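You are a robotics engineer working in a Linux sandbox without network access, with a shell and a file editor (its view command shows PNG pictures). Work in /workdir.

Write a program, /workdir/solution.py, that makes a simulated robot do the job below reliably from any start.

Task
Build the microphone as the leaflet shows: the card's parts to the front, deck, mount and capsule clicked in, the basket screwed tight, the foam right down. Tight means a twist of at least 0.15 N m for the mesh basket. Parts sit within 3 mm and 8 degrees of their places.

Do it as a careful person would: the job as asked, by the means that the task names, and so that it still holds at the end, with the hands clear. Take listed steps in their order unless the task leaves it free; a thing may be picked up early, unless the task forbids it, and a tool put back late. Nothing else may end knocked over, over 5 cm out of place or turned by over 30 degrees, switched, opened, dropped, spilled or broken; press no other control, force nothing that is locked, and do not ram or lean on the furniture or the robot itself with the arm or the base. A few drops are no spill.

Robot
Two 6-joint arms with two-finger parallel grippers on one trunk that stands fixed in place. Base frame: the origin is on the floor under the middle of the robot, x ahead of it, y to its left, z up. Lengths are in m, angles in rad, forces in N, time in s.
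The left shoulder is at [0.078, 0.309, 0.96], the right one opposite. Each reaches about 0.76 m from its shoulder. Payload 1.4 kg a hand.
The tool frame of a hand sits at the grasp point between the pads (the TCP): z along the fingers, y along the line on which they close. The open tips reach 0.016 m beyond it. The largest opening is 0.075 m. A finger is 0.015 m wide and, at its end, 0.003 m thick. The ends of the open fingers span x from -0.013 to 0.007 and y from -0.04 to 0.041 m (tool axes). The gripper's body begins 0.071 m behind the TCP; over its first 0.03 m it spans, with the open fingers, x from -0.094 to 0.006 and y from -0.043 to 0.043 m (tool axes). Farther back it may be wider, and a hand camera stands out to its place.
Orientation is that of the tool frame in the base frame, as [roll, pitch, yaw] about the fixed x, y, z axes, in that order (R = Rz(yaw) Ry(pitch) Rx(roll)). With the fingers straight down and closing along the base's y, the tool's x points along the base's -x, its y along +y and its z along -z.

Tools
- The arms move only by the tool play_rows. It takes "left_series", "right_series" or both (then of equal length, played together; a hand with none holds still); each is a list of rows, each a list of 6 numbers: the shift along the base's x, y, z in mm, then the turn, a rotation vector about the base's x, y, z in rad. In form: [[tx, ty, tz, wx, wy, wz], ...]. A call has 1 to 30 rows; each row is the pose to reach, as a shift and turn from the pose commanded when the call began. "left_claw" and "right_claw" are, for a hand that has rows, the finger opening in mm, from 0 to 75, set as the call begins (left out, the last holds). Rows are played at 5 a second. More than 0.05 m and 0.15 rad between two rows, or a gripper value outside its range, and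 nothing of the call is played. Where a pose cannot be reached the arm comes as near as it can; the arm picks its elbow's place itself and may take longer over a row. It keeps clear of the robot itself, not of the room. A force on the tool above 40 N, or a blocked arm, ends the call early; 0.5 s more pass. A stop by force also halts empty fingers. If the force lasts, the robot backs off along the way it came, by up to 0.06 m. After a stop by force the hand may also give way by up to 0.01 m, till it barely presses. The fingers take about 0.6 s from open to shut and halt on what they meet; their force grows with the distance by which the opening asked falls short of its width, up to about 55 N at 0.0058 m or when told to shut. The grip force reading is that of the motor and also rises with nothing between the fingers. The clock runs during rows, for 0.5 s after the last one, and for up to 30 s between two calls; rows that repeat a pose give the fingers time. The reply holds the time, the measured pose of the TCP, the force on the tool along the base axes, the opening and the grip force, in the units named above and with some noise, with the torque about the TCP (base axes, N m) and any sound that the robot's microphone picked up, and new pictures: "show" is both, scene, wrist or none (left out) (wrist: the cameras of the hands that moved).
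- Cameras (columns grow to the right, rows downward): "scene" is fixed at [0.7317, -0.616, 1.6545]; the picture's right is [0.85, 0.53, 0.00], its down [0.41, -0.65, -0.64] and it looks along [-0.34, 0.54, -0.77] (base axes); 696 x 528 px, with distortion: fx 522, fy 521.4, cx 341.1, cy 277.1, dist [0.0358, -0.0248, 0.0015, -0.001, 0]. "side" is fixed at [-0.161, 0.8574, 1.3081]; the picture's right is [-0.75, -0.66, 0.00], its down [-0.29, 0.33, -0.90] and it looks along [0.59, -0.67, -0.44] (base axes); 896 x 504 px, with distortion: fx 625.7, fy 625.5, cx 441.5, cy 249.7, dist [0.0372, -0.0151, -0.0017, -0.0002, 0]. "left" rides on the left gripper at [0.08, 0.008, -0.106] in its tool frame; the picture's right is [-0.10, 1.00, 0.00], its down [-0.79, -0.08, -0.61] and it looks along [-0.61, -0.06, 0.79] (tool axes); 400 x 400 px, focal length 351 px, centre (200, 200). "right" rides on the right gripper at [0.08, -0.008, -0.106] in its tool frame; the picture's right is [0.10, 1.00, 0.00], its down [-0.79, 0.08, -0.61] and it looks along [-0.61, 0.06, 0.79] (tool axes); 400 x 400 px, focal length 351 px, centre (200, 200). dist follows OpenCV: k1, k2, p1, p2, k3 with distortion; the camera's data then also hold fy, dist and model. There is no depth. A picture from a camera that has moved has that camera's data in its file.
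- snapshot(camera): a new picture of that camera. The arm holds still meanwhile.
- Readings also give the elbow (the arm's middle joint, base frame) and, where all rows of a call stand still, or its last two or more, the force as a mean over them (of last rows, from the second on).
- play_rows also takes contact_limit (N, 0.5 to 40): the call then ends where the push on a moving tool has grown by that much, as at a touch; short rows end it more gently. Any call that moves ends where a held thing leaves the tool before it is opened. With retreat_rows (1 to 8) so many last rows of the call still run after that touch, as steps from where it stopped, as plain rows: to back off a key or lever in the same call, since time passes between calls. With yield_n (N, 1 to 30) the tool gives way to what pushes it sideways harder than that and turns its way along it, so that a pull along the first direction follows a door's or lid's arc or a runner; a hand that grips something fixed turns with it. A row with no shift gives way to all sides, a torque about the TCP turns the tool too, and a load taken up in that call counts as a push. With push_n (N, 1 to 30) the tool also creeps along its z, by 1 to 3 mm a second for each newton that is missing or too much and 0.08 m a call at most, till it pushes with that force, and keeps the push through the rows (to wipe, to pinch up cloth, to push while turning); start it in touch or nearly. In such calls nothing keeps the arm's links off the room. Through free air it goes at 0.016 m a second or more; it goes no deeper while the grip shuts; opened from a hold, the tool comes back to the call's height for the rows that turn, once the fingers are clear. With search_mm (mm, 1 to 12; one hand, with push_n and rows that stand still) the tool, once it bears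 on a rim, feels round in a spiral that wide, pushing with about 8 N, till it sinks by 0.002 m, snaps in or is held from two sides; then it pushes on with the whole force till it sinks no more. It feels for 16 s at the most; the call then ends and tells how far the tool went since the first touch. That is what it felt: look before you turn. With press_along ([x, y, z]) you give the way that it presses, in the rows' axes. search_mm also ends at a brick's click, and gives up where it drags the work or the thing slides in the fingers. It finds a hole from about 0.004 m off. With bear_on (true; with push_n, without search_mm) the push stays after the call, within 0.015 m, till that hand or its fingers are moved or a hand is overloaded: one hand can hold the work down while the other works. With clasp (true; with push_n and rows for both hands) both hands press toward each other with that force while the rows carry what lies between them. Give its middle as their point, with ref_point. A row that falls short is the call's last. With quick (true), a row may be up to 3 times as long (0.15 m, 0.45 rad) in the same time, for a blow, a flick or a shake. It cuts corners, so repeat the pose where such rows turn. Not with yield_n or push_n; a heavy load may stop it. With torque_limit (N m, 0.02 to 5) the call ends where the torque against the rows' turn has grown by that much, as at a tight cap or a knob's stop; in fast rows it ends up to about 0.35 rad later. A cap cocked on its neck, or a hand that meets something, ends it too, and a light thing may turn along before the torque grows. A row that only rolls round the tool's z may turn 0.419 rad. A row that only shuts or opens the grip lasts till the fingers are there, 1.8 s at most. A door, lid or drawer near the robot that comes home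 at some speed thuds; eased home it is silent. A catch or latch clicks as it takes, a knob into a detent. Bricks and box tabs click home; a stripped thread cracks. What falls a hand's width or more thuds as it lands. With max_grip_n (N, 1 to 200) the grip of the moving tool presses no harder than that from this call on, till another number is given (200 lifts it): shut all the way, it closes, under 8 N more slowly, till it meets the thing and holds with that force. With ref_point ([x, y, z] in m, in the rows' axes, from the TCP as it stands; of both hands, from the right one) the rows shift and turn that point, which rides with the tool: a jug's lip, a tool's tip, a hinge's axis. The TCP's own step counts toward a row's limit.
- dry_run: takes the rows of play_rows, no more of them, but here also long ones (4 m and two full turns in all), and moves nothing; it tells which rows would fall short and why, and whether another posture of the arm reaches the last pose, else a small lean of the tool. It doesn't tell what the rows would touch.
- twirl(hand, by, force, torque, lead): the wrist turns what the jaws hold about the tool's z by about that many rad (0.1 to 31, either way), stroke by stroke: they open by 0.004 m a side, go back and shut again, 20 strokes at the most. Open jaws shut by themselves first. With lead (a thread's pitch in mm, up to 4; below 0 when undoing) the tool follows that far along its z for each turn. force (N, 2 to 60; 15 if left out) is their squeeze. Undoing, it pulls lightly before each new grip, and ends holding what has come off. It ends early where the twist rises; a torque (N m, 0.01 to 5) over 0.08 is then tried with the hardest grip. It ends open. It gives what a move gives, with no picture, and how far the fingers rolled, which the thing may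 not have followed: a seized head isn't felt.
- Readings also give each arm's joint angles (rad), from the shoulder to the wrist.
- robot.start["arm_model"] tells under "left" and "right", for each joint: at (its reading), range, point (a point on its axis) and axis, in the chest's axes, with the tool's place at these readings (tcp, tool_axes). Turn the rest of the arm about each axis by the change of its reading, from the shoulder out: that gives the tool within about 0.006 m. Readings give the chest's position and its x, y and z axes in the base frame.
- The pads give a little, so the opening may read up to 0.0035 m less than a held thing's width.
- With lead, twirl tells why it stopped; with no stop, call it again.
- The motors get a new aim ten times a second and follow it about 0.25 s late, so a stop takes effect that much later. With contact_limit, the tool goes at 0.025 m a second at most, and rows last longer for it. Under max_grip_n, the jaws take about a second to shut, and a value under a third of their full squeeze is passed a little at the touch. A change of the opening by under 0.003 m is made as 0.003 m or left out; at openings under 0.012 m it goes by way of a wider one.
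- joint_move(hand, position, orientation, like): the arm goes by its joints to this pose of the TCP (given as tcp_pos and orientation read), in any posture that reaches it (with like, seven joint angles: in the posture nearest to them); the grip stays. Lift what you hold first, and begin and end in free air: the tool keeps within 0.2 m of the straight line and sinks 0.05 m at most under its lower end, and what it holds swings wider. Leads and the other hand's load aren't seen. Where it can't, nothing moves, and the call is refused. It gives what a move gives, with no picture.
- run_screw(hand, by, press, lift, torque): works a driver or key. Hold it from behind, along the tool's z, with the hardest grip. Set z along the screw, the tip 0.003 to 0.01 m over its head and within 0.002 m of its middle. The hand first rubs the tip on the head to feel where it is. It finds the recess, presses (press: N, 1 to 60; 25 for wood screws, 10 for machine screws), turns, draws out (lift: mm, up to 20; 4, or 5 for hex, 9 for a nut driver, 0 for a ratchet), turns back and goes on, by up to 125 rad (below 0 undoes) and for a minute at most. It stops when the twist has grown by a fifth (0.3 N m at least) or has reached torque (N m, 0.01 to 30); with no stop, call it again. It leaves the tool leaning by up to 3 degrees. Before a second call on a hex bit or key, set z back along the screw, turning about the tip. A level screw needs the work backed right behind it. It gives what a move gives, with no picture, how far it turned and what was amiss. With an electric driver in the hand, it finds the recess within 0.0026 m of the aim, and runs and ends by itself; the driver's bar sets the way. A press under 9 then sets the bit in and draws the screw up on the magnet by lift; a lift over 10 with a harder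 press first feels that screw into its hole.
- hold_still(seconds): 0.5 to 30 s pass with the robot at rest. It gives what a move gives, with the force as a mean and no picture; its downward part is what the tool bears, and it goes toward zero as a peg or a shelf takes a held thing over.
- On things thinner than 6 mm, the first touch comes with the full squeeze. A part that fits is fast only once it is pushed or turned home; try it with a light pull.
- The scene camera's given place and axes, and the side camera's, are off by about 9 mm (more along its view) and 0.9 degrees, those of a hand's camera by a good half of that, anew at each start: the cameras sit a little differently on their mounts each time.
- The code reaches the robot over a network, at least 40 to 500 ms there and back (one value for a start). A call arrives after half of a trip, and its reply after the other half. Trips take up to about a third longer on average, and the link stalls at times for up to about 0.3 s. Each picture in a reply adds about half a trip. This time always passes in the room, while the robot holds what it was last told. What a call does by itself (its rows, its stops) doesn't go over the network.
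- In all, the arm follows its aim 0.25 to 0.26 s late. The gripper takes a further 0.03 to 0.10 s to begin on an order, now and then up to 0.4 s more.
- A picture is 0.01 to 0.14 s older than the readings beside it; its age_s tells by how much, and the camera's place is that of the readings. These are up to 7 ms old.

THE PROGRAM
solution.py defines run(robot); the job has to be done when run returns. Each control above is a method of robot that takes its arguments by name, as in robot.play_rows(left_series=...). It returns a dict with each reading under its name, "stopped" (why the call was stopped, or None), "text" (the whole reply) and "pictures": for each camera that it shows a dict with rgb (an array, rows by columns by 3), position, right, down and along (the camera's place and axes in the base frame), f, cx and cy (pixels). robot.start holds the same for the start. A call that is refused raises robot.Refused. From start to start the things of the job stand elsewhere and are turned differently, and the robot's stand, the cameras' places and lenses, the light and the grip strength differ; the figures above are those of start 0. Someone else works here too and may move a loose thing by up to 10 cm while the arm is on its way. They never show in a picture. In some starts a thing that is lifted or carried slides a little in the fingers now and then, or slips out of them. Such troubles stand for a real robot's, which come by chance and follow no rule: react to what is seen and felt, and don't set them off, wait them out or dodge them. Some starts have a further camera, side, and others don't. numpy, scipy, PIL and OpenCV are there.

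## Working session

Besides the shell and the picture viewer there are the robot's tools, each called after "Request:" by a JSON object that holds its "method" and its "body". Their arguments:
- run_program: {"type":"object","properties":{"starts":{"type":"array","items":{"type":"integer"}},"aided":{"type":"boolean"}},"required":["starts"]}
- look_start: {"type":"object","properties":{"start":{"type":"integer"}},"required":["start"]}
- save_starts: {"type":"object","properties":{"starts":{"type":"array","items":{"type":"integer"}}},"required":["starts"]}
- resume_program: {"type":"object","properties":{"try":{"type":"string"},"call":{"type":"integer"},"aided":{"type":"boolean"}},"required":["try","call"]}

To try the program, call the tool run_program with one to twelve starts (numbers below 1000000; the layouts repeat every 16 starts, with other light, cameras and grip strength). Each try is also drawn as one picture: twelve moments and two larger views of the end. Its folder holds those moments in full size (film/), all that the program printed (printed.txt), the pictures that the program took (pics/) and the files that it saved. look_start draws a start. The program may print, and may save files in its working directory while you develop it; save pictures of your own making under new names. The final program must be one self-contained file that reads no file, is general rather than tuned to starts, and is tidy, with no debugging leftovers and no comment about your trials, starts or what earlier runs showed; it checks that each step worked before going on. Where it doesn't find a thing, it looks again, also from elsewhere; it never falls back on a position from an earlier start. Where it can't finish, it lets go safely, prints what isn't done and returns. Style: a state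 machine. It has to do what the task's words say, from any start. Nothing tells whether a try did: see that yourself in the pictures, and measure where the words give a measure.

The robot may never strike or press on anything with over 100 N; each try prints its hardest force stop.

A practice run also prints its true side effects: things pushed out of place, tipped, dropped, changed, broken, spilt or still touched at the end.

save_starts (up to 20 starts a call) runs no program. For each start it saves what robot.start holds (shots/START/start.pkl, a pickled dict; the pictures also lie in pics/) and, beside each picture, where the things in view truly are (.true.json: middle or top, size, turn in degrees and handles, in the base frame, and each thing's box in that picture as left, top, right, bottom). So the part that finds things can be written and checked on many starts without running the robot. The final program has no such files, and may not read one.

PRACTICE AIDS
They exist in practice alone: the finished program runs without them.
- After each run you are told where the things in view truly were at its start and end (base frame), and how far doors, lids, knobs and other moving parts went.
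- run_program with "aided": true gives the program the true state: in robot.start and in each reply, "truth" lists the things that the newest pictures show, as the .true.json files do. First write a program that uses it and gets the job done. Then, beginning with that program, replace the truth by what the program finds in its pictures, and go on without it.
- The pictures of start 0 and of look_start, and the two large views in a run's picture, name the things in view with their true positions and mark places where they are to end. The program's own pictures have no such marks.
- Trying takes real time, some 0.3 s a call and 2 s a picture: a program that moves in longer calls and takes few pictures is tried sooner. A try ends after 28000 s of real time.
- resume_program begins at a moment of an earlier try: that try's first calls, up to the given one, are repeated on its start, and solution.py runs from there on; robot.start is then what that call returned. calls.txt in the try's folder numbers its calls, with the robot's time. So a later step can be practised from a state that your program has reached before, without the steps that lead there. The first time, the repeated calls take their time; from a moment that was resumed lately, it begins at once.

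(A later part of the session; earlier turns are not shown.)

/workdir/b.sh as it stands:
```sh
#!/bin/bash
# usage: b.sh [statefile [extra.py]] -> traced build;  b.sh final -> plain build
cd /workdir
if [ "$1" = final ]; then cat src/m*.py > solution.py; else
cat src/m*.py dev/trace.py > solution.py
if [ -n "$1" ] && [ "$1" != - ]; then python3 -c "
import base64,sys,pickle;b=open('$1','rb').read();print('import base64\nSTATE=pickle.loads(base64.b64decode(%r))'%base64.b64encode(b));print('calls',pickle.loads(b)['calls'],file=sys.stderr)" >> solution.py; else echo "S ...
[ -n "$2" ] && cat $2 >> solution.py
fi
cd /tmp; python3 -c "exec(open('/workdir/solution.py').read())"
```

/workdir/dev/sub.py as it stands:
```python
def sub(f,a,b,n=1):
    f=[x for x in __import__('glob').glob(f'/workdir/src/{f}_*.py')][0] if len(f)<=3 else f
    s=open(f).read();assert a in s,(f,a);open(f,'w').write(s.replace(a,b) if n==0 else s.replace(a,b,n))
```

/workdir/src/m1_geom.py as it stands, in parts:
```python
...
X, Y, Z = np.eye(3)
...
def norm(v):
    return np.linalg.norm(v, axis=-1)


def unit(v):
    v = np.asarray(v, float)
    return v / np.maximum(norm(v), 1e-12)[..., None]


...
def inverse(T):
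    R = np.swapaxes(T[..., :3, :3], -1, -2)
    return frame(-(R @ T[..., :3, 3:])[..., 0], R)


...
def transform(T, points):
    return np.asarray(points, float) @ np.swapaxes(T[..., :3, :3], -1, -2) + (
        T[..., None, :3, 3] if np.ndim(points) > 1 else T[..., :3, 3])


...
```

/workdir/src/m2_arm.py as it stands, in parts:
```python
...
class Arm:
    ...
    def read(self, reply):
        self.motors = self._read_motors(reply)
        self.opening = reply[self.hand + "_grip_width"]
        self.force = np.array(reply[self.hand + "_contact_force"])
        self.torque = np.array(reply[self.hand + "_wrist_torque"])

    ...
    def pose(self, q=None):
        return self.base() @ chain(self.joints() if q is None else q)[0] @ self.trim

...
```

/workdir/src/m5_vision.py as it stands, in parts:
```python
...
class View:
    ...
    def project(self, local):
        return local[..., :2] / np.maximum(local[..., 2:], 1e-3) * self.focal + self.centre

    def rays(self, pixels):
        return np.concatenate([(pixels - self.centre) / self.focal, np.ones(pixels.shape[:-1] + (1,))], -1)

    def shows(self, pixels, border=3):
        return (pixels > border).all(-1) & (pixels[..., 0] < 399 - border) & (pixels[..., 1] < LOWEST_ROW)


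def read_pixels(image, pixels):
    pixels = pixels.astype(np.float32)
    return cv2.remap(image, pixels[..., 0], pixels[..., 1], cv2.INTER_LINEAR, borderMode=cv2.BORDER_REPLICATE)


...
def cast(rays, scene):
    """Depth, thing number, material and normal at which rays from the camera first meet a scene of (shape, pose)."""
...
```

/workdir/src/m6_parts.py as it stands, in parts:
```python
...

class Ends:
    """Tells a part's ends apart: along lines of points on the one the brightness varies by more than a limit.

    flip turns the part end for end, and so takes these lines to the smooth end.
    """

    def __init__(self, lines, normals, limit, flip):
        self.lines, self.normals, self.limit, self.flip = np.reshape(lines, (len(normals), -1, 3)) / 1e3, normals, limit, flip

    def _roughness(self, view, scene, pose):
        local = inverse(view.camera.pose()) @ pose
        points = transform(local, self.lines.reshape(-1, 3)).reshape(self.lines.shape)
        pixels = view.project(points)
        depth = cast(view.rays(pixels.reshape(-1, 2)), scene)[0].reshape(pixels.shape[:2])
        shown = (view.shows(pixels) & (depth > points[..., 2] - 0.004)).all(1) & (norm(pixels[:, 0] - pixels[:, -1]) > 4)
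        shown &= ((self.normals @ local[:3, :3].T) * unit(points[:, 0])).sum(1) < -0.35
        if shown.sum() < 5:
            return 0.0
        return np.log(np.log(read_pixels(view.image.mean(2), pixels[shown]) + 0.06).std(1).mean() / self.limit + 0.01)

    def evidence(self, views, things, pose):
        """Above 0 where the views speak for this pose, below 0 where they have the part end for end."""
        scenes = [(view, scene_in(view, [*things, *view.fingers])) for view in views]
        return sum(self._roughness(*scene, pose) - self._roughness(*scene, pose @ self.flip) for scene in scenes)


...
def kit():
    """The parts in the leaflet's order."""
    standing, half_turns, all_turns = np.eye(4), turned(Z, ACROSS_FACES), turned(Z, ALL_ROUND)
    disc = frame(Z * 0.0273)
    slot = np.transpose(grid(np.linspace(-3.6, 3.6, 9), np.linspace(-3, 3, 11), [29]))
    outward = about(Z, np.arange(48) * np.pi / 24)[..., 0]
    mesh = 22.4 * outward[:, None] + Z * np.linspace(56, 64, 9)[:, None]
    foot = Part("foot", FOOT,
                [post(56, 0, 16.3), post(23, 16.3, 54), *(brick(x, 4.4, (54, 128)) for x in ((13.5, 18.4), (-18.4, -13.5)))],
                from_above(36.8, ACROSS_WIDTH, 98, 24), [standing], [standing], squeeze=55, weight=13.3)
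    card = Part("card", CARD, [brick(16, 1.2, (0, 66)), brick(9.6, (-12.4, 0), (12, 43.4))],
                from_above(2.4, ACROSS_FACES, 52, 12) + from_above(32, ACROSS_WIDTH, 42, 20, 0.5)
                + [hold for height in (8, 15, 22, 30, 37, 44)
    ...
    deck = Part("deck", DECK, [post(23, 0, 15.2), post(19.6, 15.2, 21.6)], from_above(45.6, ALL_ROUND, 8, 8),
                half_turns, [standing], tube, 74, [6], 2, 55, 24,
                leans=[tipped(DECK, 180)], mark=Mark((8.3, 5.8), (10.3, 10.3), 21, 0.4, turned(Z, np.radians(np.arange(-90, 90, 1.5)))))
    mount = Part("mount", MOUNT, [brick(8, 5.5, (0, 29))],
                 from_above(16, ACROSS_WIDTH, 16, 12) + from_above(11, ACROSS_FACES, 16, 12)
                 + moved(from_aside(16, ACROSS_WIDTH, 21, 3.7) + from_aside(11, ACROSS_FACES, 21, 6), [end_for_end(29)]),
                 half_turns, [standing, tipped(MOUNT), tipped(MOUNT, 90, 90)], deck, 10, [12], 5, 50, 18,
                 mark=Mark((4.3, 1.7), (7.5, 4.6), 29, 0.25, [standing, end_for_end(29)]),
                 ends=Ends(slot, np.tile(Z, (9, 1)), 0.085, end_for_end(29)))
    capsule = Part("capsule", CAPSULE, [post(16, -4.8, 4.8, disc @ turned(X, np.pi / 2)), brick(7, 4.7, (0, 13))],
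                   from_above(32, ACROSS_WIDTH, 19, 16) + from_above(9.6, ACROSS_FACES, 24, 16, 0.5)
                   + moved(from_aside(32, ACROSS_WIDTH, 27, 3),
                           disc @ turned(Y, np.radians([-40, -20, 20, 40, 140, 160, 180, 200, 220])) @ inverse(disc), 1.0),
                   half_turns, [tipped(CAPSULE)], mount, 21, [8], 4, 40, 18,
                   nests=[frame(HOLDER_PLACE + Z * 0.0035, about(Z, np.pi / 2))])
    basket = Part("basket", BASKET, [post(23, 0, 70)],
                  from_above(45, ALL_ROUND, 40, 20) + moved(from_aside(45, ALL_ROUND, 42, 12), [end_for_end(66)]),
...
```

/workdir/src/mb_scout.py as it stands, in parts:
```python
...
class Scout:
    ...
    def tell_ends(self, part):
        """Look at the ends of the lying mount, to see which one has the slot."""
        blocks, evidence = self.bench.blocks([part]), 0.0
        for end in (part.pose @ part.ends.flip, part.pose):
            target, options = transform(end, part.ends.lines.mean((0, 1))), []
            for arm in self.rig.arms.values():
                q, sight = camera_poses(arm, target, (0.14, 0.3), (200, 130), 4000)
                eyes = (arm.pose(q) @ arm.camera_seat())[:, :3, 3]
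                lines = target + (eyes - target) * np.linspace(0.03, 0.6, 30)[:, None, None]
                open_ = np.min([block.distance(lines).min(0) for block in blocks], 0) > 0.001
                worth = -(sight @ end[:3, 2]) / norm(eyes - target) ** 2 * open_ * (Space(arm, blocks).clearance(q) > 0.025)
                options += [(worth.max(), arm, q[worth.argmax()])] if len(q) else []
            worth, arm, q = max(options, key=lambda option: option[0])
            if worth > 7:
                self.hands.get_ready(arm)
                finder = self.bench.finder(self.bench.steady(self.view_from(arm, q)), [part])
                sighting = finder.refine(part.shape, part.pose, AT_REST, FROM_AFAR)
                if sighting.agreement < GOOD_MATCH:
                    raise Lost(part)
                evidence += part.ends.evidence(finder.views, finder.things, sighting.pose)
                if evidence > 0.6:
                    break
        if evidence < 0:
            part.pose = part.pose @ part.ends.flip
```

View /tmp/m.png

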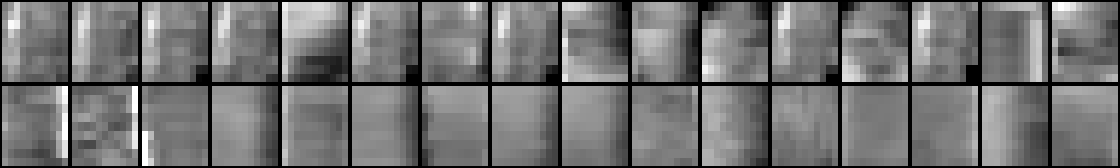

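```bash
cd /workdir && python3 - <<'EOF'
exec(open('dev/sub.py').read())
s=open('src/m6_parts.py').read()
a=s.index('class Ends:');b=s.index('    def evidence(self, views, things, pose):')
s=s[:a]+'''class Ends:
    """Tells a part's ends apart: in like patches of points on the one, the brightness is rougher than a limit.

    flip turns the part end for end, and so takes these patches to the smooth end.
    """

    def __init__(self, patches, normals, limit, flip):
        self.patches, self.normals, self.limit, self.flip = patches / 1e3, normals, limit, flip
        trends = np.c_[np.ones(patches.shape[1]), patches[0]]
        self.without_trend = np.eye(len(trends)) - trends @ np.linalg.pinv(trends, 1e-9)

    def _roughness(self, view, scene, pose):
        local = inverse(view.camera.pose()) @ pose
        points = transform(local, self.patches.reshape(-1, 3)).reshape(self.patches.shape)
        pixels, middles = view.project(points), points.mean(1)
        depth = cast(view.rays(pixels.reshape(-1, 2)), scene)[0].reshape(pixels.shape[:2])
        facing = -((self.normals @ local[:3, :3].T) * unit(middles)).sum(1)
        shown = (view.shows(pixels) & (depth > points[..., 2] - 0.004)).all(1) & (facing > np.maximum(0.35, 8 * norm(middles) ** 2))
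        if pixels[shown, :, 0].size < 40:
            return 0.0
        brightness = np.log(read_pixels(view.image.mean(2), pixels[shown]) + 0.06)
        return np.log((brightness @ self.without_trend).std(1).mean() / self.limit + 0.01)

'''+s[b:]
open('src/m6_parts.py','w').write(s)
sub('m6','np.linspace(-3.6, 3.6, 9), np.linspace(-3, 3, 11), [29]))','np.linspace(-5.6, 5.6, 15), np.linspace(-3, 3, 9), [29]))')
sub('m6','Ends(slot, np.tile(Z, (9, 1)), 0.085','Ends(slot[None], Z[None], 0.085')
sub('mb','part.ends.lines.mean','part.ends.patches.mean')
EOF
./b.sh && OMP_NUM_THREADS=1 timeout 550 python3 dev/bands.py
```

```text
('basket', False, False) 90 90 [(-0.01, '044_5', 343), (0.4, '044_33', 387), (0.47, '048_73', 399), (0.5, '045_55', 396), (0.7, '043_8', 492)] median 2.04
('basket', False, True) 2 2 [(-2.95, '048_65', 379), (-2.87, '048_65', 848)] median -2.87
('basket', True, False) 99 95 [(0.82, '044_45', 292), (1.03, '045_55', 432), (1.35, '045_57', 464), (1.36, '048_79', 358), (1.51, '045_57', 473)] median 3.15
('basket', True, True) 64 64 [(-0.58, '048_65', 727), (-0.48, '048_65', 836), (-0.47, '048_65', 541), (-0.38, '048_65', 663)] median -1.53
('mount', False, False) 64 45 [(0.64, '048_77', 238), (0.8, '043_0', 269), (0.84, '045_55', 272), (0.86, '045_55', 347), (0.98, '044_45', 230)] median 1.35
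('mount', False, True) 11 10 [(-0.74, '045_60', 389), (-0.73, '045_60', 362), (-0.53, '045_60', 332), (-0.4, '046_60', 332)] median -0.81
('mount', True, False) 55 29 [(-0.41, '048_76', 326), (0.31, '043_6', 232), (0.41, '048_77', 222), (0.47, '048_77', 219), (0.58, '044_5', 266)] median 0.85
('mount', True, True) 2 0 [] median []
ends views [0.45, 0.78, 0.9, 1.06, 1.18, 1.3, 1.39, 1.5, 1.59, 1.65, 1.74, 1.99]
```

```bash
cd /workdir && cat src/m9*.py
```

```text
# ----------------------------------------------------------------------------- choosing holds

LOOKING_OPENING, SPARE_OPENING, RELEASE_OPENING = 0.018, 0.007, 0.008
STANDOFF, LIFT, HOVER = 0.05, 0.04, 0.012
STROKE_STEP, STROKE_OPENING, TAMPING_OPENING = 0.1, 0.014, 0.008
MOST_GIVE = 0.115


def backed_off(tools, distance):
    """Tool poses drawn away from a part, half upward and half backward."""
    return shifted(tools, unit(Z - tools[..., :3, 2]) * distance)


def lean(tools):
    """How far the fingers point away from straight down."""
    return np.arccos(np.clip(-tools[..., 2, 2], -1, 1))


class Transfer(NamedTuple):
    """An arm, a hold on a part, and where the part goes with it: to a goal on the mat, or else home.

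    The hold is given for the part after one of its turns. With through it can press the part right in.
    """
    cost: float
    arm: Arm
    hold: np.ndarray
    width: float
    goal: np.ndarray = None
    turn: np.ndarray = np.eye(4)
    through: bool = False


def cheapest(moves):
    return min((move for move in moves if np.isfinite(move.cost)), key=lambda move: move.cost, default=None)


class Chooser:
    """Finds the arm and the hold for a part's next move; a part in a hand keeps both.

    With daring it uses up so many of the safety margins round the things and at the ends of the joints' ranges.
    """

    def __init__(self, bench, part, daring=0):
        self.bench, self.part, self.blocks = bench, part, bench.blocks([part])
        self.bystanders = bench.bystanders(part)
        self.holder = bench.holder(part)
        self.arms, self.holds = list(bench.rig.arms.values()), part.holds
        self.least_gap = (-0.003 if self.holder else 0.0008) - 0.0025 * daring
        self.least_room = (0.02 if self.holder else 0.08) / (1 + daring)
        if self.holder:
            self.arms = [self.holder]
            self.holds = Holds(inverse(self.holder.grip)[None], np.array([self.holder.opening]), np.zeros(1))

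    def _rate(self, arm, stages, wanted):
        """What it costs to pass through the stages, each a table of tool poses by hold with the fingers' play."""
        solved = [arm.solve(tools) for tools, _ in stages]
        room = np.min([room for _, room in solved], 0)
        failures = self.bench.failures_near(arm, stages[0][0])
        usable = wanted & (room > self.least_room) & (failures < 3)
        gap, berth = np.full((2, *room.shape), 0.02)
        for (q, _), (_, play) in zip(solved, stages):
            for width in np.unique(self.holds.widths):
                rows = usable & (self.holds.widths == width)
                if rows.any():
                    space = Space(arm, self.blocks, opening=min(width + play, WIDE_OPEN))
                    gap[rows] = np.minimum(gap[rows], space.clearance(q[rows]))
                    rows &= gap > self.least_gap
                    berth[rows] = np.minimum(berth[rows], space.gap(q[rows], self.bystanders))
            usable &= gap > self.least_gap
        cramp = 0.002 / (np.maximum(gap, 0) + 0.002) - 2000 * np.minimum(gap, 0) + 0.01 / np.maximum(berth, 0.001)
        return np.where(usable, 0.12 / np.maximum(room, 0.02) + cramp + 4 * failures, np.inf)

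    def _give(self, arm, tools, force):
        """How far the arm gives under a force along the part's axis, as a share of what the robot puts up with."""
        if not force:
            return np.zeros(tools.shape[:-2])
        return force * compliance(arm.solve(tools)[0], inverse(self.holds.poses)[:, :3, 3]) / MOST_GIVE

    def resting(self, arm, poses, wanted=True):
        """Costs of taking the part up from these poses, or of putting it down there, by pose and hold."""
        tools = poses[:, None] @ self.holds.poses
        stages = [(tools, SPARE_OPENING), (backed_off(tools, 0.012), SPARE_OPENING),
                  (backed_off(tools, 0.028), SPARE_OPENING), (backed_off(tools, STANDOFF), LOOKING_OPENING),
                  (shifted(tools, Z * LIFT), 0)]
        give = self._give(arm, tools, 1.15 * self.part.weight)
        return self._rate(arm, stages, wanted & (give < 1)) + self.holds.penalties + 0.5 * (1 + tools[..., 2, 2]) + 2 * give ** 2

    def taking(self, arm):
        return np.zeros(1) if self.holder else self.resting(arm, self.part.pose[None])[0]

    def homing(self, arm, turns, wanted=True):
        """Costs of bringing the part to its home, by turn and hold, and which of them can press it right in."""
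        part = self.part
        tools = (part.home() @ turns)[:, None] @ self.holds.poses
        upright = wanted & ((turns[:, None] @ self.holds.poses)[..., 2, 3] > part.shape.centre[2] - 0.014)
        give, costs = self._give(arm, tools, part.click), []
        for rise, allowed in ((0, upright & (lean(tools) < (0.55 if part.click else 0.75))), (part.engaged, upright)):
            low = shifted(tools, Z * rise)
            stages = [(low, 0), (low, RELEASE_OPENING), (backed_off(low, 0.04), RELEASE_OPENING),
                      (shifted(tools, Z * (part.mouths[0] + HOVER)), 0)]
            costs.append(self._rate(arm, stages, allowed) + 1.5 * np.minimum(lean(tools), 0.8) ** 2)
        through = np.isfinite(costs[0])
        return np.where(through, costs[0] + 1.5 * give ** 2, costs[1] + 5), through

    def straight_home(self, turns=None):
        turns, moves = self.part.turns if turns is None else turns, []
        for arm in self.arms:
            taking = self.taking(arm)
            costs, through = self.homing(arm, turns, np.isfinite(taking))
            turn, hold = np.unravel_index((costs + taking).argmin(), costs.shape)
            moves.append(Transfer(costs[turn, hold] + taking[hold], arm, turns[turn] @ self.holds.poses[hold],
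                                  self.holds.widths[hold], None, turns[turn], through[turn, hold]))
        return cheapest(moves)

    def to_one_of(self, poses, costs):
        """The cheapest way to put the part down in one of these poses, which have costs of their own."""
        moves = []
        for arm in self.arms if len(poses) else ():
            taking = self.taking(arm)
            total = self.resting(arm, poses, np.isfinite(taking) & np.isfinite(costs)[:, None]) + taking + costs[:, None]
            goal, hold = np.unravel_index(total.argmin(), total.shape)
            moves.append(Transfer(total[goal, hold], arm, self.holds.poses[hold], self.holds.widths[hold], poses[goal]))
        return cheapest(moves)

    def room_at(self, poses):
        """How far the part would stay from the things round it, in each of these poses on the mat."""
        raised = np.maximum(transform(poses, self.part.skin), [-1, -1, MAT + 0.004])
        return np.min([block.distance(raised).min(-1) for block in self.blocks if block.top() > MAT + 0.003], 0)

    def spots(self):
        """The part's ways of lying, each at a few places on the mat that are well apart and have room for it."""
        x, y = grid(np.linspace(-0.06, 0.06, 5), np.linspace(-0.24, 0.24, 25))
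        places = frame(transform(self.bench.board, np.c_[x, y, 0 * x]))
        chosen = []
        for attitude in attitudes(self.part, self.part.rests):
            options = places @ attitude
            corners = transform(inverse(self.bench.board) @ options, self.part.skin)
            merit = np.minimum(self.room_at(options), 0.04) - 0.1 * norm(places[:, :2, 3] - (0.35, 0))
            merit[(self.room_at(options) < 0.012) | (np.abs(corners[..., :2]) > MAT_HALF).any((1, 2))] = -np.inf
            for _ in range(8):
                if np.isfinite(merit.max()):
                    chosen.append(options[merit.argmax()])
                    merit[norm(options[:, :3, 3] - chosen[-1][:3, 3]) < 0.05] = -np.inf
        return np.reshape(chosen, (-1, 4, 4))

    def by_way_of_the_mat(self):
        """A move to a pose on the mat from which the part can go straight home, or else to a roomier one."""
        part, poses = self.part, self.spots()
        if not part.round:
            poses = (poses[:, None] @ part.turns).reshape(-1, 4, 4)
        onward = 30 + 10 * norm(poses[:, :2, 3] - (0.35, 0))
        for arm in self.arms if len(poses) else ():
            homing = self.homing(arm, part.turns)[0].min(0)
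            onward = np.minimum(onward, (self.resting(arm, poses, np.isfinite(homing)) + homing).min(1))
        return self.to_one_of(poses, onward + 2.0 * (poses[:, 2, 2] > 0.9) * (part.shape is MOUNT))

    def putting_down(self):
        """A move of the held part to a near place on the mat."""
        poses = (self.spots()[:, None] @ self.part.turns).reshape(-1, 4, 4)
        return self.to_one_of(poses, 5 * norm(poses[:, :3, 3] - self.holder.pose()[:3, 3]))

    def next_move(self):
        return self.straight_home() or self.by_way_of_the_mat()

    def tamping(self):
        """The arm and the tool pose that have the fingertips' front edges on the middle of the part's top."""
        part, options = self.part, []
        azimuth, tilt = grid(ALL_ROUND if part.round else ACROSS_WIDTH, np.radians(np.arange(15, 61, 5)))
        top = part.shape.corners[:, 2].max()
        tools = part.pose @ hold_poses(azimuth, tilt, TIP_HALF * np.cos(tilt), top + TIP_HALF * np.sin(tilt))
        for arm in self.arms:
            q, room = arm.solve(shifted(tools, Z * np.array([0.03, 0, -part.rise()])[:, None, None]))
            gaps = Space(arm, self.blocks, opening=TAMPING_OPENING).clearance(q.reshape(-1, 6)).reshape(room.shape)
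            costs = np.where((room.min(0) > 0.05) & (gaps.min(0) > 0.001), tilt + 0.05 / room.min(0), np.inf)
            options.append((costs.min(), arm, tools[costs.argmin()]))
        cost, arm, tool = min(options, key=lambda option: option[0])
        if np.isinf(cost):
            raise Trouble(f"no hand can push the {part.name}")
        return arm, tool

    def screwing_stroke(self):
        """The arm and the tool poses, relative to the part's place, for the longest clockwise stroke round it."""
        place, best = self.part.pose[:3, 3], (0.5, None, None)
        for arm, tilt in itertools.product(self.arms, np.radians(np.arange(15, 46, 5))):
            azimuths = heading(place - SHOULDER[arm.hand]) + np.arange(12, -13, -1) * STROKE_STEP
            tilts = np.full(len(azimuths), tilt)
            holds = hold_poses(azimuths, tilts, 0.013 * np.tan(tilts - 0.2), 0.027)
            q, room = arm.solve(shifted(holds, place))
            gaps = Space(arm, self.blocks, opening=self.holds.widths[0] + STROKE_OPENING).clearance(q)
            calm = np.abs(np.gradient(q[:, 1:4], axis=0)).max(1) < 0.65 * STROKE_STEP
            runs = itertools.groupby(range(len(q)), (calm & (room > 0.18) & (gaps > 0.01)).__getitem__)
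            run = max((list(run) for usable, run in runs if usable), key=len, default=[])
            if len(run) > 3:
                best = max(best, (len(run) * STROKE_STEP - 1.3 * tilt + 1.2, arm, holds[run]), key=lambda option: option[0])
        return best[1:]

    def _awkwardness(self, poses):
        """How badly the foot would stand in these poses, for the arms' reach and for room."""
        far = norm(poses[..., None, :2, 3] - np.array([SHOULDER[hand][:2] for hand in HANDS]))
        return 25 * far.max(-1) + 10 * far.min(-1) + 25 * np.maximum(0.03 - self.room_at(poses), 0)

    def _rehearse(self, foot_pose):
        """How many parts would have no way home, with the foot in this pose."""
        parts, stuck = self.bench.parts, 0
        poses = [part.pose for part in parts]
        self.part.pose = foot_pose
        for part in parts[1:]:
            move = Chooser(self.bench, part).next_move()
            stuck += 1 if move is None else 0.3 * (move.cost > 30)
            part.pose = part.home()
        for part, pose in zip(parts, poses):
            part.pose = pose
        return stuck

    def building_site(self):
        """The pose of the foot at which the arms work best: near them, and turned to suit the way the card lies."""
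        yaw = -np.pi / 2 if self.bench.parts[1].pose[2, 2] > 0.9 else np.pi / 2
        x, y = grid(np.linspace(-0.035, 0.035, 6), np.linspace(-0.1, 0.1, 15))
        poses = self.bench.board @ frame(np.c_[x, y, 0 * x], about(Z, yaw))
        poses = poses[self.room_at(poses) > 0.009]
        poses = np.vstack([poses, frame(self.part.pose[None, :3, 3], self.bench.board[:3, :3] @ about(Z, yaw))])
        tried = []
        for pose in distinct(poses[np.argsort(self._awkwardness(poses))], self.part.turns, ORIGIN, 0.025, 1, 5):
            tried.append((self._rehearse(pose), pose))
            if not tried[-1][0]:
                break
        return min(tried, key=lambda option: option[0])[1]

    def toward(self, site):
        """A move of the foot that brings it nearer to a pose; None if it is near enough or no move helps."""
        def remoteness(poses):
            return 40 * norm(poses[..., :2, 3] - site[:2, 3]) + 4 * np.abs(heading((inverse(site) @ poses)[..., :2, 0]))

        x, y, yaw = grid((-0.02, 0, 0.02), (-0.03, 0, 0.03), np.radians(np.arange(-120, 121, 15)))
        poses = nudged(site, np.c_[x, y, 0 * x, 0 * x, 0 * x, yaw])
        gains = remoteness(self.part.pose) - remoteness(poses)
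        roomy = (self.room_at(poses) > 0.009) | ((x == 0) & (y == 0))
        on_board = (np.abs(transform(inverse(self.bench.board), poses[:, :3, 3])[:, 0]) < 0.045) | ((x == 0) & (y == 0))
        return self.to_one_of(poses, np.where((gains > 0.8) & roomy & on_board, -gains, np.inf))
```

```bash
cd /workdir && cat src/m3*.py && cat dev/trace.py
```

```text
# ----------------------------------------------------------------------------- keeping clear

TABLE, MAT = 0.76, 0.769
FINGER_TIP, FINGER_FRONT = 0.0162, 0.0068
LINK_RADII = np.repeat([0.05, 0.046, 0.042, 0.043], [5, 5, 2, 1])
FINGER_LEVELS = np.array([16.2, 12, 7.5, 2.5, -3, -9, -16, -24, -33, -42, -50, -66]) / 1e3


class Block:
    """A box, or a cylinder about its z axis, that is in the way."""

    def __init__(self, pose, half, round_=False):
        self.pose, self.half, self.round = pose, np.asarray(half, float), round_

    def moved(self, pose):
        return Block(pose @ self.pose, self.half, self.round)

    def top(self):
        return self.pose[2, 3] + np.abs(self.pose[2, :3]) @ self.half

    def skin(self):
        """Points on the block's edges and sides."""
        if self.round:
            angle = np.linspace(0, 2 * np.pi, 6 + int(self.half[0] / 0.003), endpoint=False)
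            ring = np.c_[np.cos(angle), np.sin(angle)]
        else:
            ring = np.array(list(itertools.product((-1, 0, 1), repeat=2)))
        levels = np.linspace(-1, 1, 2 + int(self.half[2] / 0.015))
        return transform(self.pose, np.array([(*point, z) for point in ring for z in levels]) * self.half)

    def distance(self, points):
        local = np.abs((points - self.pose[:3, 3]) @ self.pose[:3, :3])
        if self.round:
            beyond = np.stack([norm(local[..., :2]), local[..., 2]], -1) - self.half[1:]
        else:
            beyond = local - self.half
        return norm(np.maximum(beyond, 0)) + np.minimum(beyond.max(-1), 0)


def box_between(low, high, pose=np.eye(4)):
    low, high = np.array(low), np.array(high)
    return Block(pose @ frame((low + high) / 2), (high - low) / 2)


ROBOT_STAND = [box_between((-0.15, -0.45, 0), (0.13, 0.45, 0.91)), Block(frame((0, 0, 1)), (0.06, 0.06, 1), True)]
TABLE_TOP = box_between((0.2, -1, 0), (1.2, 1, TABLE))


def finger_back(z):
    return np.interp(z, [-0.05, -0.044, -0.035, -0.02, 0, FINGER_TIP], [-0.093, -0.073, -0.056, -0.039, -0.02, -0.007])


def finger_thickness(z):
    return np.interp(z, [-0.064, -0.0097, FINGER_TIP], [0.0295, 0.007, 0.0025])


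def finger_balls(opening):
    """Points on the edges and faces of both fingers, as balls of no size in the tool frame."""
    balls = []
    for z, side in itertools.product(FINGER_LEVELS, (-1, 1)):
        for y, step in ((opening / 2, 0.016), (opening / 2 + finger_thickness(z), 0.026)):
            count = 2 + int((FINGER_FRONT - finger_back(z)) / step + 0.2)
            balls += [(x, side * y, z, 0) for x in np.linspace(finger_back(z), FINGER_FRONT, count)]
    return np.array(balls)


def hand_balls(arm):
    """Balls that cover the gripper's body and its camera, in the tool frame."""
    camera = transform(arm.mount, [0, 0, -0.011])
    balls = [(x, y, -0.075, 0.017) for x in np.linspace(-0.083, -0.005, 5) for y in (-0.03, -0.01, 0.01, 0.03)]
    balls += [(-0.044, 0, z, 0.042) for z in (-0.115, -0.15)] + [(*camera, 0.028)]
    balls += [(*point, 0.015) for point in np.linspace([-0.005, 0, -0.125], camera, 5)[:-1]]
    return np.array(balls)


def placed_balls(arm, q, balls):
    """Centres and radii of the given tool-frame balls, followed by those that cover the arm's links."""
    tool, places, axes = chain(q)
    _, shoulder, elbow, bend, wrist, _ = np.moveaxis(places, -2, 0)
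    crook = elbow + 0.057 * (bend - elbow) + 0.231 * np.cross(bend - elbow, axes[..., 2, :])
    motor = wrist - 0.066 * axes[..., 4, :]
    links = [a + (b - a) * t for a, b, steps in ((shoulder, elbow, np.linspace(0.3, 1, 4)), (crook, bend, np.linspace(0, 1, 6)),
                                                 (motor, motor + bend - wrist, (0, 0.3))) for t in steps]
    centres = np.concatenate([transform(tool, balls[:, :3]), np.stack([*links, wrist], -2)], -2)
    return transform(arm.base(), centres), np.r_[balls[:, 3], LINK_RADII]


def gap_between(centres, radii, blocks):
    """The least distance between balls and blocks, up to 5 cm."""
    gap = np.full(centres.shape[:-2], 0.05)
    for group in (radii == 0, radii > 0):
        points = centres[..., group, :]
        middle = points.mean(-2)
        reach = norm(points - middle[..., None, :]).max(-1) + radii[group].max()
        for block in blocks:
            near = block.distance(middle) - reach < gap
            gap[near] = np.minimum(gap[near], (block.distance(points[near]) - radii[group]).min(-1))
    return gap


class Space:
    """The room as one arm meets it, with a given finger opening and load."""

    def __init__(self, arm, blocks, other=None, opening=None, load=None):
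        self.arm, self.blocks = arm, blocks
        self.balls = np.vstack([finger_balls(arm.opening if opening is None else opening), hand_balls(arm)]
                               + ([] if load is None else [load]))
        self.other = other

    def gap(self, q, blocks):
        """How far the arm stays from these blocks."""
        return gap_between(*placed_balls(self.arm, q, self.balls), blocks)

    def clearance(self, q):
        """How far the arm stays from everything, the robot itself included."""
        q = np.asarray(q)
        if len(q) > 300:
            return np.concatenate([self.clearance(part) for part in np.array_split(q, 1 + len(q) // 300)])
        centres, radii = placed_balls(self.arm, q, self.balls)
        coarse = (radii > 0) | (np.arange(len(radii)) % 4 == 0)
        outer, sizes = centres[:, coarse], radii[coarse]
        beyond_elbow = np.r_[:len(sizes) - 13, -8:0]
        own = norm(centres[:, :-13:4, None] - centres[:, None, -13:-5]) - radii[:-13:4, None] - radii[-13:-5]
        gaps = [gap_between(centres, radii, self.blocks), own.min((1, 2)) + 0.01,
                *((block.distance(outer[:, beyond_elbow]) - sizes[beyond_elbow]).min(1) - 0.025 for block in ROBOT_STAND)]
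        if self.other is not None:
            apart = cdist(outer.reshape(-1, 3), self.other[0]) - self.other[1]
            gaps.append((apart.min(1).reshape(-1, len(sizes)) - sizes).min(1) - 0.012)
        return np.min(gaps, 0)

    def is_free(self, a, b, margin):
        """Whether the straight joint path keeps the margin, which may be less close to its ends."""
        t = np.linspace(0, 1, 3 + int(travel(a, b) / 0.014))
        gaps = self.clearance(a + (b - a) * t[:, None])
        along = t * travel(a, b)
        needed = np.minimum(margin, np.minimum(gaps[0] + 0.2 * along, gaps[-1] + 0.2 * along[::-1]) - 0.002)
        return bool(np.all(gaps >= needed))

    def exits(self, q):
        """Joint angles with the hand raised or drawn back from where it is at q."""
        pose = self.arm.pose(q)
        ways = unit([Z, -pose[:3, 2], Z - pose[:3, 2], Z - X, Z + 1.5 * Y, Z - 1.5 * Y])
        exits, room = self.arm.solve(shifted(pose, np.vstack([ways * distance for distance in (0.03, 0.07, 0.13)])))
        exits = exits[room > 0.02]
        return exits[self.clearance(exits) > min(self.clearance(q[None])[0] - 0.002, 0.012)]

    def route(self, start, goal, margin=0.025):
        """Corners of a free joint path from start to goal, or None."""
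        if self.is_free(start, goal, margin):
            return [start, goal]
        spread = RANDOM.uniform(0.08, 0.45, (400, 1))
        vias = start + (goal - start) * RANDOM.uniform(0, 1, (400, 1)) + RANDOM.normal(size=(400, 6)) * spread
        vias += np.array([0, -0.35, 0, 0.1, 0, 0]) * RANDOM.uniform(0, 5, (400, 1)) * spread
        vias = np.clip(vias, JOINT_LOW + 0.08, JOINT_HIGH - 0.08)
        vias = vias[self.clearance(vias) > margin + 0.003]
        vias = vias[np.argsort(travel(start, vias) + travel(vias, goal))]
        nodes = np.vstack([start, goal, self.exits(start), self.exits(goal), vias[:15], vias[15::12]])
        lengths = travel(nodes[:, None], nodes[None]) + 0.04
        tried = set()
        while len(tried) < 400:
            before = dijkstra(lengths, indices=0, return_predecessors=True)[1]
            if before[1] < 0:
                break
            path = [1]
            while path[-1]:
                path.append(before[path[-1]])
            for a, b in zip(path[1:], path):
                if (a, b) not in tried and not self.is_free(nodes[a], nodes[b], margin):
                    lengths[a, b] = lengths[b, a] = np.inf
                tried.add((a, b))
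                if np.isinf(lengths[a, b]):
                    break
            else:
                return list(nodes[path[::-1]])
        return self.route(start, goal, margin / 2) if margin > 0.015 else None


def travel(a, b):
    """Roughly how far the hand goes between two sets of joint angles."""
    return norm((np.asarray(b) - a) * [0.5, 0.5, 0.42, 0.26, 0.2, 0.13])


def sampled(corners, step):
    """A joint path cut into rows, slower at both ends."""
    lengths = np.r_[0, np.cumsum([travel(a, b) for a, b in zip(corners, corners[1:])])]
    t = np.linspace(0, 1, 3 + int(1.3 * lengths[-1] / step))[1:]
    along = (0.4 * t + 0.6 * t * t * (3 - 2 * t)) * lengths[-1]
    return np.stack([np.interp(along, lengths, column) for column in np.transpose(corners)], -1)


def camera_poses(arm, target, distances, pixel, count=1500):
    """Reachable joint angles at which the hand's camera has the target at that pixel, and the lines of sight."""
    azimuth = heading(target - SHOULDER[arm.hand]) + RANDOM.uniform(-1.2, 1.2, count)
    axes = tool_axes(azimuth, RANDOM.uniform(-0.5, 1.6, count), RANDOM.uniform(-1.5, 1.5, count))
    seat = arm.camera_seat()
    ray = seat[:3, :3] @ unit([*((np.array(pixel) - 200) / 351), 1])
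    spot = seat[:3, 3] + ray * RANDOM.uniform(*distances, (count, 1))
    q, room = arm.solve(frame(target - (axes @ spot[..., None])[..., 0], axes))
    return q[room > 0.05], (axes @ ray)[room > 0.05]


import pickle, time, traceback, sys
np.set_printoptions(precision=1, suppress=True, linewidth=190)
EX = []; LOG = []; BASE = [0]; TRUE = {}; JOB = [None]; DRAW = [True]
_out = open('trace.txt', 'w')
class Stop(Exception): pass
def tr(*a): print(BASE[0] + len(LOG), *a, file=_out, flush=True)
NAMES={'foot':'microphone foot','card':'circuit card','tube':'body tube','deck':'capsule deck','mount':'capsule mount','capsule':'microphone capsule','basket':'mesh basket','foam':'foam hood'}
def truth(r):
    t = r.get('truth') or []
    t = t['things'] if isinstance(t, dict) else t
    return {x['name']: x for x in t}
_call = Rig.call
def _logged(self, control, **arguments):
    r = _call(self, control, **arguments)
    LOG.append(dict(name=control, args=arguments, reply=r))
    if r['stopped']: tr('STOP', r['stopped'])
    if 'out of reach' in r['text']: tr('OUT', r['text'][r['text'].find('out of reach'):][:160].split('\n')[0])
    if 'leant' in r['text']: tr('LEANT', re.findall('.*leant.*', r['text']))
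    if r.get('heard'): tr('HEARD', r['heard'])
    for n, t in truth(r).items():
        if n in TRUE and norm(np.array(t['centre']) - TRUE[n]['centre']) > .002 and not (JOB[0] and JOB[0].to_do and NAMES[JOB[0].part.name] == n and (JOB[0].bench.holder(JOB[0].part) or JOB[0].part.is_guided())):
            tr('MOVED', n, (np.array(t['centre']) - TRUE[n]['centre']) * 1e3)
        TRUE[n] = t
    return r
Rig.call = _logged
def true_rel(rig, part):
    T = truth(rig.reply); n = NAMES[part.name]
    if n not in T or NAMES['foot'] not in TRUE: return ''
    a, b = T[n], TRUE[NAMES['foot']]
    return f"TRUE xy{(np.array(a['centre']) - b['centre'])[:2] * 1e3} z{a['foot_top_z'][0] * 1e3 - 769:.0f} yaw{wrapped(a['yaw'] - b['yaw'], 360):.0f} tilt{a['tilt']:.0f}"
_Fit = Fit.__init__; LAST = [None]
def _fit(self, sights, *a): self.sights = sights; _Fit(self, sights, *a)
_apply = Fit.apply
def _applied(self): _apply(self); LAST[0] = self, self.sights
Fit.apply = _applied
Fit.__init__ = _fit
def draw_last(name):
    fit, sights = LAST[0]; ims = []
    for view, _, _ in sights:
        im = cv2.resize((255 * (view.rgb[..., ::-1] / 255.) ** .7).astype(np.uint8), None, fx=2, fy=2, interpolation=cv2.INTER_CUBIC)
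        for t in fit.traces:
            if t.view is view:
                loc = transform(inverse(view.camera.pose()) @ t.thing.pose(), t.points); ok = t.support(loc, 1.).max(1) > .12
                for p, o in zip(view.project(loc), ok): cv2.circle(im, tuple(np.round(((p + .5) * 2 - .5) * 4).astype(int).tolist()), 3, (0, 255, 0) if o else (255, 0, 255), -1, cv2.LINE_AA, 2)
        ims.append(cv2.rotate(im[:640], cv2.ROTATE_180))
    cv2.imwrite(name, np.hstack(ims), [1, 90])
_examine = Bench.examine
def _drawn(self, arms, parts, spreads=None, stages=FROM_AFAR, trials=()):
    p = parts[0]; arm = self.holder(p); before = arm.grip if arm else p.pose
    r = _examine(self, arms, parts, spreads, stages, trials)
    if DRAW[0]: draw_last(f'ex{BASE[0] + len(LOG):04d}.jpg')
    SH = {id(q.shape): q.name for q in self.parts}; SH.update({id(FINGERS[1]): 'f+', id(FINGERS[-1]): 'f-', id(BOARD): 'BOARD', id(RACK): 'RACK', id(HOLDER): 'HOLDER', id(LEAFLET): 'LEAFLET'})
    EX.append(dict(call=BASE[0] + len(LOG), part=p.name, held=bool(arm), q={k.name: tuple(v) for k, v in r.items()}, true=truth(self.rig.reply), views=[dict(hand=v.stance.arm.hand, camera=v.camera.pose(), tint=self.tint[v.stance.arm.hand],
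        matched=[(SH[id(t.shape)], t.pose()) for t in m], hiding=[(SH[id(t.shape)], t.pose()) for t in h]) for v, m, h in LAST[0][1]]))
    d = difference(arm.grip if arm else p.pose, before) * [1e3, 1e3, 1e3, 57.3, 57.3, 57.3]; s = ''
    if p.base and p.base in self.built:
        pose = arm.pose() @ arm.grip if arm else p.pose; L = inverse(p.home()) @ p.likest(pose, p.home())
        if norm(L[:2, 3]) < .02: s = f'off{L[:3, 3] * 1e3}{rotation_vector(L[:3, :3]) * 57.3} ' + true_rel(self.rig, p)
    tr('  ex', 'T' * bool(len(trials)), p.name, ' '.join(f'{a * 100:.0f}/{c * 100:.0f}/{n}' for a, n, c in r.values()), f'd{d}', s)
    return r
Bench.examine = _drawn
def wrap(cls, name, show):
    f = getattr(cls, name)
    def g(self, *a, **k):
        r = f(self, *a, **k); s = show(self, r, *a, **k)
        if s: tr(s)
        return r
    setattr(cls, name, g)
def _found(self, r, part, *a):
    t = TRUE.get(NAMES[part.name]); c = transform(r.pose, part.shape.centre)
    return f'  find {part.name} agr{r.agreement:.2f} odds{r.odds / max(r.size, 1):.2f} n{r.size:.0f} at{c * 1e3} up{r.pose[:3, 2] * 10}' + (f" err{(c - t['centre']) * 1e3}" if t else '')
wrap(Finder, 'find', _found)
wrap(Finder, 'find_leaflet', lambda s, r, b: f'  leaflet {r.agreement:.2f} {r.pose[:3, 3] * 1e3}')
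wrap(Evidence, 'darkness', lambda s, r, m, p: f'  marks {r}' if len(r) == 2 else '')
wrap(Ends, 'evidence', lambda s, r, *a: f'  ends {r:.2f}' if r < 0.5 and r else '')
wrap(Bench, 'calibrate', lambda s, r, v: f'  calibrate {r[1]:.2f} {s.board[:3, 3] * 1e3}')
wrap(Fitter, 'press', lambda s, r, arm, f: f'    press {f:.0f} h{s.height(arm) * 1e3 if arm.held else 0:.1f}')
wrap(Fitter, 'sink', lambda s, r, arm, f: f'    sink {f * 1e3:.0f} h{s.height(arm) * 1e3:.1f}')
wrap(Fitter, 'lower', lambda s, r, arm, f: f'    lower {f * 1e3:.0f} h{s.height(arm) * 1e3:.1f}')
SEEN = [3]
def _stroked(s, r, arm, length):
    tw = s.shortfalls[SEEN[0]:]; SEEN[0] = len(s.shortfalls); T = truth(s.rig.reply); d = T.get('capsule deck')
    return f'    stroke {s.turned:.1f} {r} ' + ' '.join(f'{t * 1e3:.0f}' for t in tw) + (f" deck{wrapped(d['yaw'] - TRUE['microphone foot']['yaw'], 180):.0f}" if d else '')
wrap(Screwer, 'stroke', _stroked)
wrap(Hands, 'take', lambda s, r, part, m: f'  taken w{m.arm.opening * 1e3:.1f}/{m.width * 1e3:.1f} dev{difference(inverse(m.arm.grip), m.hold)[:3] * 1e3}')
wrap(Job, 'after', lambda s, r, st, t: f'TROUBLE {t}')
def _chosen(s, r):
    m = s.move
    if r is State.TAKE: return f'  move {m.arm.hand} cost{m.cost:.1f} w{m.width * 1e3:.0f} lean{np.degrees(lean(m.hold)):.0f} through={m.through} goal={None if m.goal is None else (m.goal[:3, 3] * 1e3, m.goal[:3, 2] * 10)}'
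wrap(Job, 'choose', _chosen)
def snapshot_of(job, state):
    b = job.bench; P = b.parts; ix = lambda L: [P.index(p) for p in L]
    plain = lambda o, skip: {k: v for k, v in o.__dict__.items() if k not in skip}
    return dict(calls=BASE[0] + len(LOG), state=state, tint=b.tint, board=b.board, leaflet=b.leaflet, furniture=[(x.pose, x.half, x.round) for x in b.furniture], poses=[p.pose for p in P],
                pen=[p.holds.penalties for p in P], built=ix(b.built), lost=ix(b.lost), to_do=ix(job.to_do), sounds=job.rig.sounds, job=plain(job, ('robot', 'rig', 'bench', 'hands', 'scout', 'fitter', 'screwer', 'to_do', 'move', 'arms') + STATES),
                move=job.move and tuple(job.move._replace(arm=job.move.arm.hand)), true=TRUE, failures=b.failures,
                arms={h: dict(plain(a, ('errors', 'held')), E=a.errors.__dict__, H=P.index(a.held) if a.held else None) for h, a in job.rig.arms.items()})
STATES = tuple(s.value for s in State)
def restore(job, s):
    b = job.bench; P = b.parts; A = job.rig.arms; BASE[0] = s['calls']; TRUE.update(s['true']); b.failures = s.get('failures', [])
    b.tint, b.board, b.leaflet = s['tint'], s['board'], s['leaflet']; b.furniture = [Block(*x) for x in s['furniture']]
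    b.built, b.lost, job.to_do = ([P[i] for i in s[k]] for k in ('built', 'lost', 'to_do')); job.rig.sounds = s['sounds']; job.__dict__.update(s['job'])
    for p, T, pen in zip(P, s['poses'], s['pen']):
        p.pose = T
        if len(pen) == len(p.holds.penalties): p.holds.penalties[:] = pen
    job.move = s['move'] and Transfer(*s['move'])._replace(arm=A[s['move'][1]])
    for h, a in A.items():
        d = dict(s['arms'][h]); a.errors.__dict__.update(d.pop('E')); k = d.pop('H'); a.held = None if k is None else P[k]; a.__dict__.update(d)
    return State(s['state'])
def _state(name):
    f = getattr(Job, name)
    def g(self):
        tr(name.upper(), self.part.name if self.to_do else '', f"t{self.rig.reply['clock']:.0f}")
        if DRAW[0] and name not in ('next_part', 'survey'): pickle.dump(snapshot_of(self, name), open(f'c{BASE[0] + len(LOG):04d}_{name}.state', 'wb'))
        return f(self)
    setattr(Job, name, g)
for _n in STATES: _state(_n)
_arm_init = Arm.__init__
def _init(self, hand, reply):
    _arm_init(self, hand, reply if hand in (reply.get('pictures') or {}) else dict(reply, pictures={hand: dict(position=ORIGIN, right=X, down=Y, along=Z)}))
Arm.__init__ = _init
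def run(robot):
    job = JOB[0] = Job(robot); TRUE.update(truth(robot.start))
    try:
        job.run(*([restore(job, STATE)] if STATE else []))
    except Stop:
        pass
    except Exception:
        tr(traceback.format_exc()); print('CRASH', traceback.format_exc()[-150:])
    finally:
        pickle.dump(EX, open('ex.pkl', 'wb'))
        if DRAW[0]: pickle.dump(dict(start=robot.start, log=LOG, base=BASE[0]), open('log.pkl', 'wb'))
```

```bash
cd /workdir && python3 - <<'EOF'
import glob,os,pickle,re,collections,numpy as np
R=collections.defaultdict(list)
for run in sorted(glob.glob('runs/04[34568]*')):
    if not os.path.exists(run+'/trace.txt'): continue
    L=open(run+'/trace.txt').read().split('\n')
    for i,l in enumerate(L):
        if re.match(r'\d+ TAKE ',l):
            for m in L[i+1:i+4]:
                g=re.match(r'(\d+)\s+ex\s+(\w+) (\d+)/(\d+)/(\d+) d\[(.*?)\]',m)
                if g:
                    d=np.array(g[6].split(),float);R[g[2]].append((round((int(g[3])/100)**.5*(int(g[4])/100)**.25,2),round(float(np.linalg.norm(d[:3])),1),run[5:8]+'_'+run[14:],int(g[1])));break
                if re.match(r'\d+ [A-Z_]+ ',m) and 'MOVED' not in m: break
for k,v in R.items(): print(k,len(v),sorted(v)[:6],'| far',sorted(v,key=lambda r:-r[1])[:3])
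EOF
grep -n "AT_REST =" -B1 -A3 src/*.py | head; sed -n '/def likeliest/,/^    def /p' src/m7_find.py
```

```text
foot 35 [(0.78, 3.1, '048_71', 68), (0.81, 0.6, '044_41', 38), (0.84, 0.2, '043_6', 66), (0.85, 0.4, '048_73', 37), (0.87, 0.7, '045_55', 63), (0.88, 0.2, '048_65', 38)] | far [(0.97, 6.0, '043_5', 103), (0.78, 3.1, '048_71', 68), (0.93, 1.7, '043_5', 36)]
card 56 [(0.0, 1.4, '048_71', 95), (0.67, 0.1, '044_45', 79), (0.72, 0.1, '048_79', 59), (0.76, 0.5, '043_5', 416), (0.77, 0.4, '043_5', 127), (0.77, 0.4, '043_5', 340)] | far [(0.91, 1.4, '045_59', 79), (0.0, 1.4, '048_71', 95), (0.99, 1.1, '043_8', 84)]
tube 22 [(0.08, 1.8, '044_47', 96), (0.38, 7.8, '045_58', 114), (0.82, 1.3, '048_77', 113), (0.84, 1.9, '044_45', 110), (0.88, 1.0, '043_0', 124), (0.89, 0.8, '044_5', 145)] | far [(0.38, 7.8, '045_58', 114), (0.84, 1.9, '044_45', 110), (0.08, 1.8, '044_47', 96)]
deck 21 [(0.83, 0.5, '048_65', 176), (0.85, 0.1, '044_33', 211), (0.85, 0.3, '044_5', 206), (0.88, 0.3, '048_77', 164), (0.89, 0.2, '045_48', 189), (0.89, 0.3, '044_45', 169)] | far [(0.91, 0.8, '044_39', 214), (0.91, 0.5, '045_59', 227), (0.83, 0.5, '048_65', 176)]
mount 26 [(0.63, 0.4, '045_58', 280), (0.68, 0.4, '044_39', 313), (0.78, 0.4, '046_60', 340), (0.84, 0.1, '045_57', 335), (0.84, 0.1, '045_58', 255), (0.84, 0.5, '046_60', 366)] | far [(0.96, 0.8, '043_8', 257), (0.91, 0.8, '044_33', 259), (0.94, 0.5, '045_55', 255)]
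capsule 25 [(0.7, 0.2, '043_6', 254), (0.86, 0.3, '043_6', 279), (0.89, 0.3, '044_5', 288), (0.89, 0.5, '048_79', 264), (0.91, 0.7, '043_8', 342), (0.93, 0.1, '048_79', 284)] | far [(0.99, 1.1, '043_8', 318), (0.98, 0.8, '045_48', 309), (0.98, 0.8, '048_73', 292)]
basket 31 [(0.47, 0.6, '048_65', 359), (0.55, 2.5, '045_48', 351), (0.57, 3.3, '043_0', 310), (0.58, 2.8, '048_65', 339), (0.78, 1.4, '048_65', 379), (0.79, 6.0, '048_65', 326)] | far [(0.87, 6.2, '044_33', 341), (0.79, 6.0, '048_65', 326), (0.57, 3.3, '043_0', 310)]
foam 18 [(0.63, 2.5, '045_48', 615), (0.69, 1.4, '046_60', 705), (0.78, 0.7, '043_6', 584), (0.78, 0.7, '048_73', 565), (0.78, 1.0, '045_57', 667), (0.83, 1.1, '044_45', 558)] | far [(0.63, 2.5, '045_48', 615), (0.69, 1.4, '046_60', 705), (0.84, 1.2, '048_77', 536)]
src/m7_find.py-9-DEVICE_TOP = 0.836
src/m7_find.py:10:AT_REST = np.array([0.004, 0.004, 0.0004, 0.004, 0.004, 0.08])
src/m7_find.py-11-IN_NEST = np.array([0.001, 0.001, 0.0005, 0.02, 0.02, 0.03])
src/m7_find.py-12-LEANING = np.array([0.003, 0.003, 0.002, 0.08, 0.08, 0.08])
src/m7_find.py-13-
    def likeliest(self, part, poses):
        """A few different ones of these poses that suit the colours in the pictures best."""
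        poses = poses[np.argsort(-self.evidence.guess(part.shape, poses, 200))]
        return distinct(poses, part.turns, part.shape.centre, 0.003, 0.12, 5)

    def find_leaflet(self, board):
```

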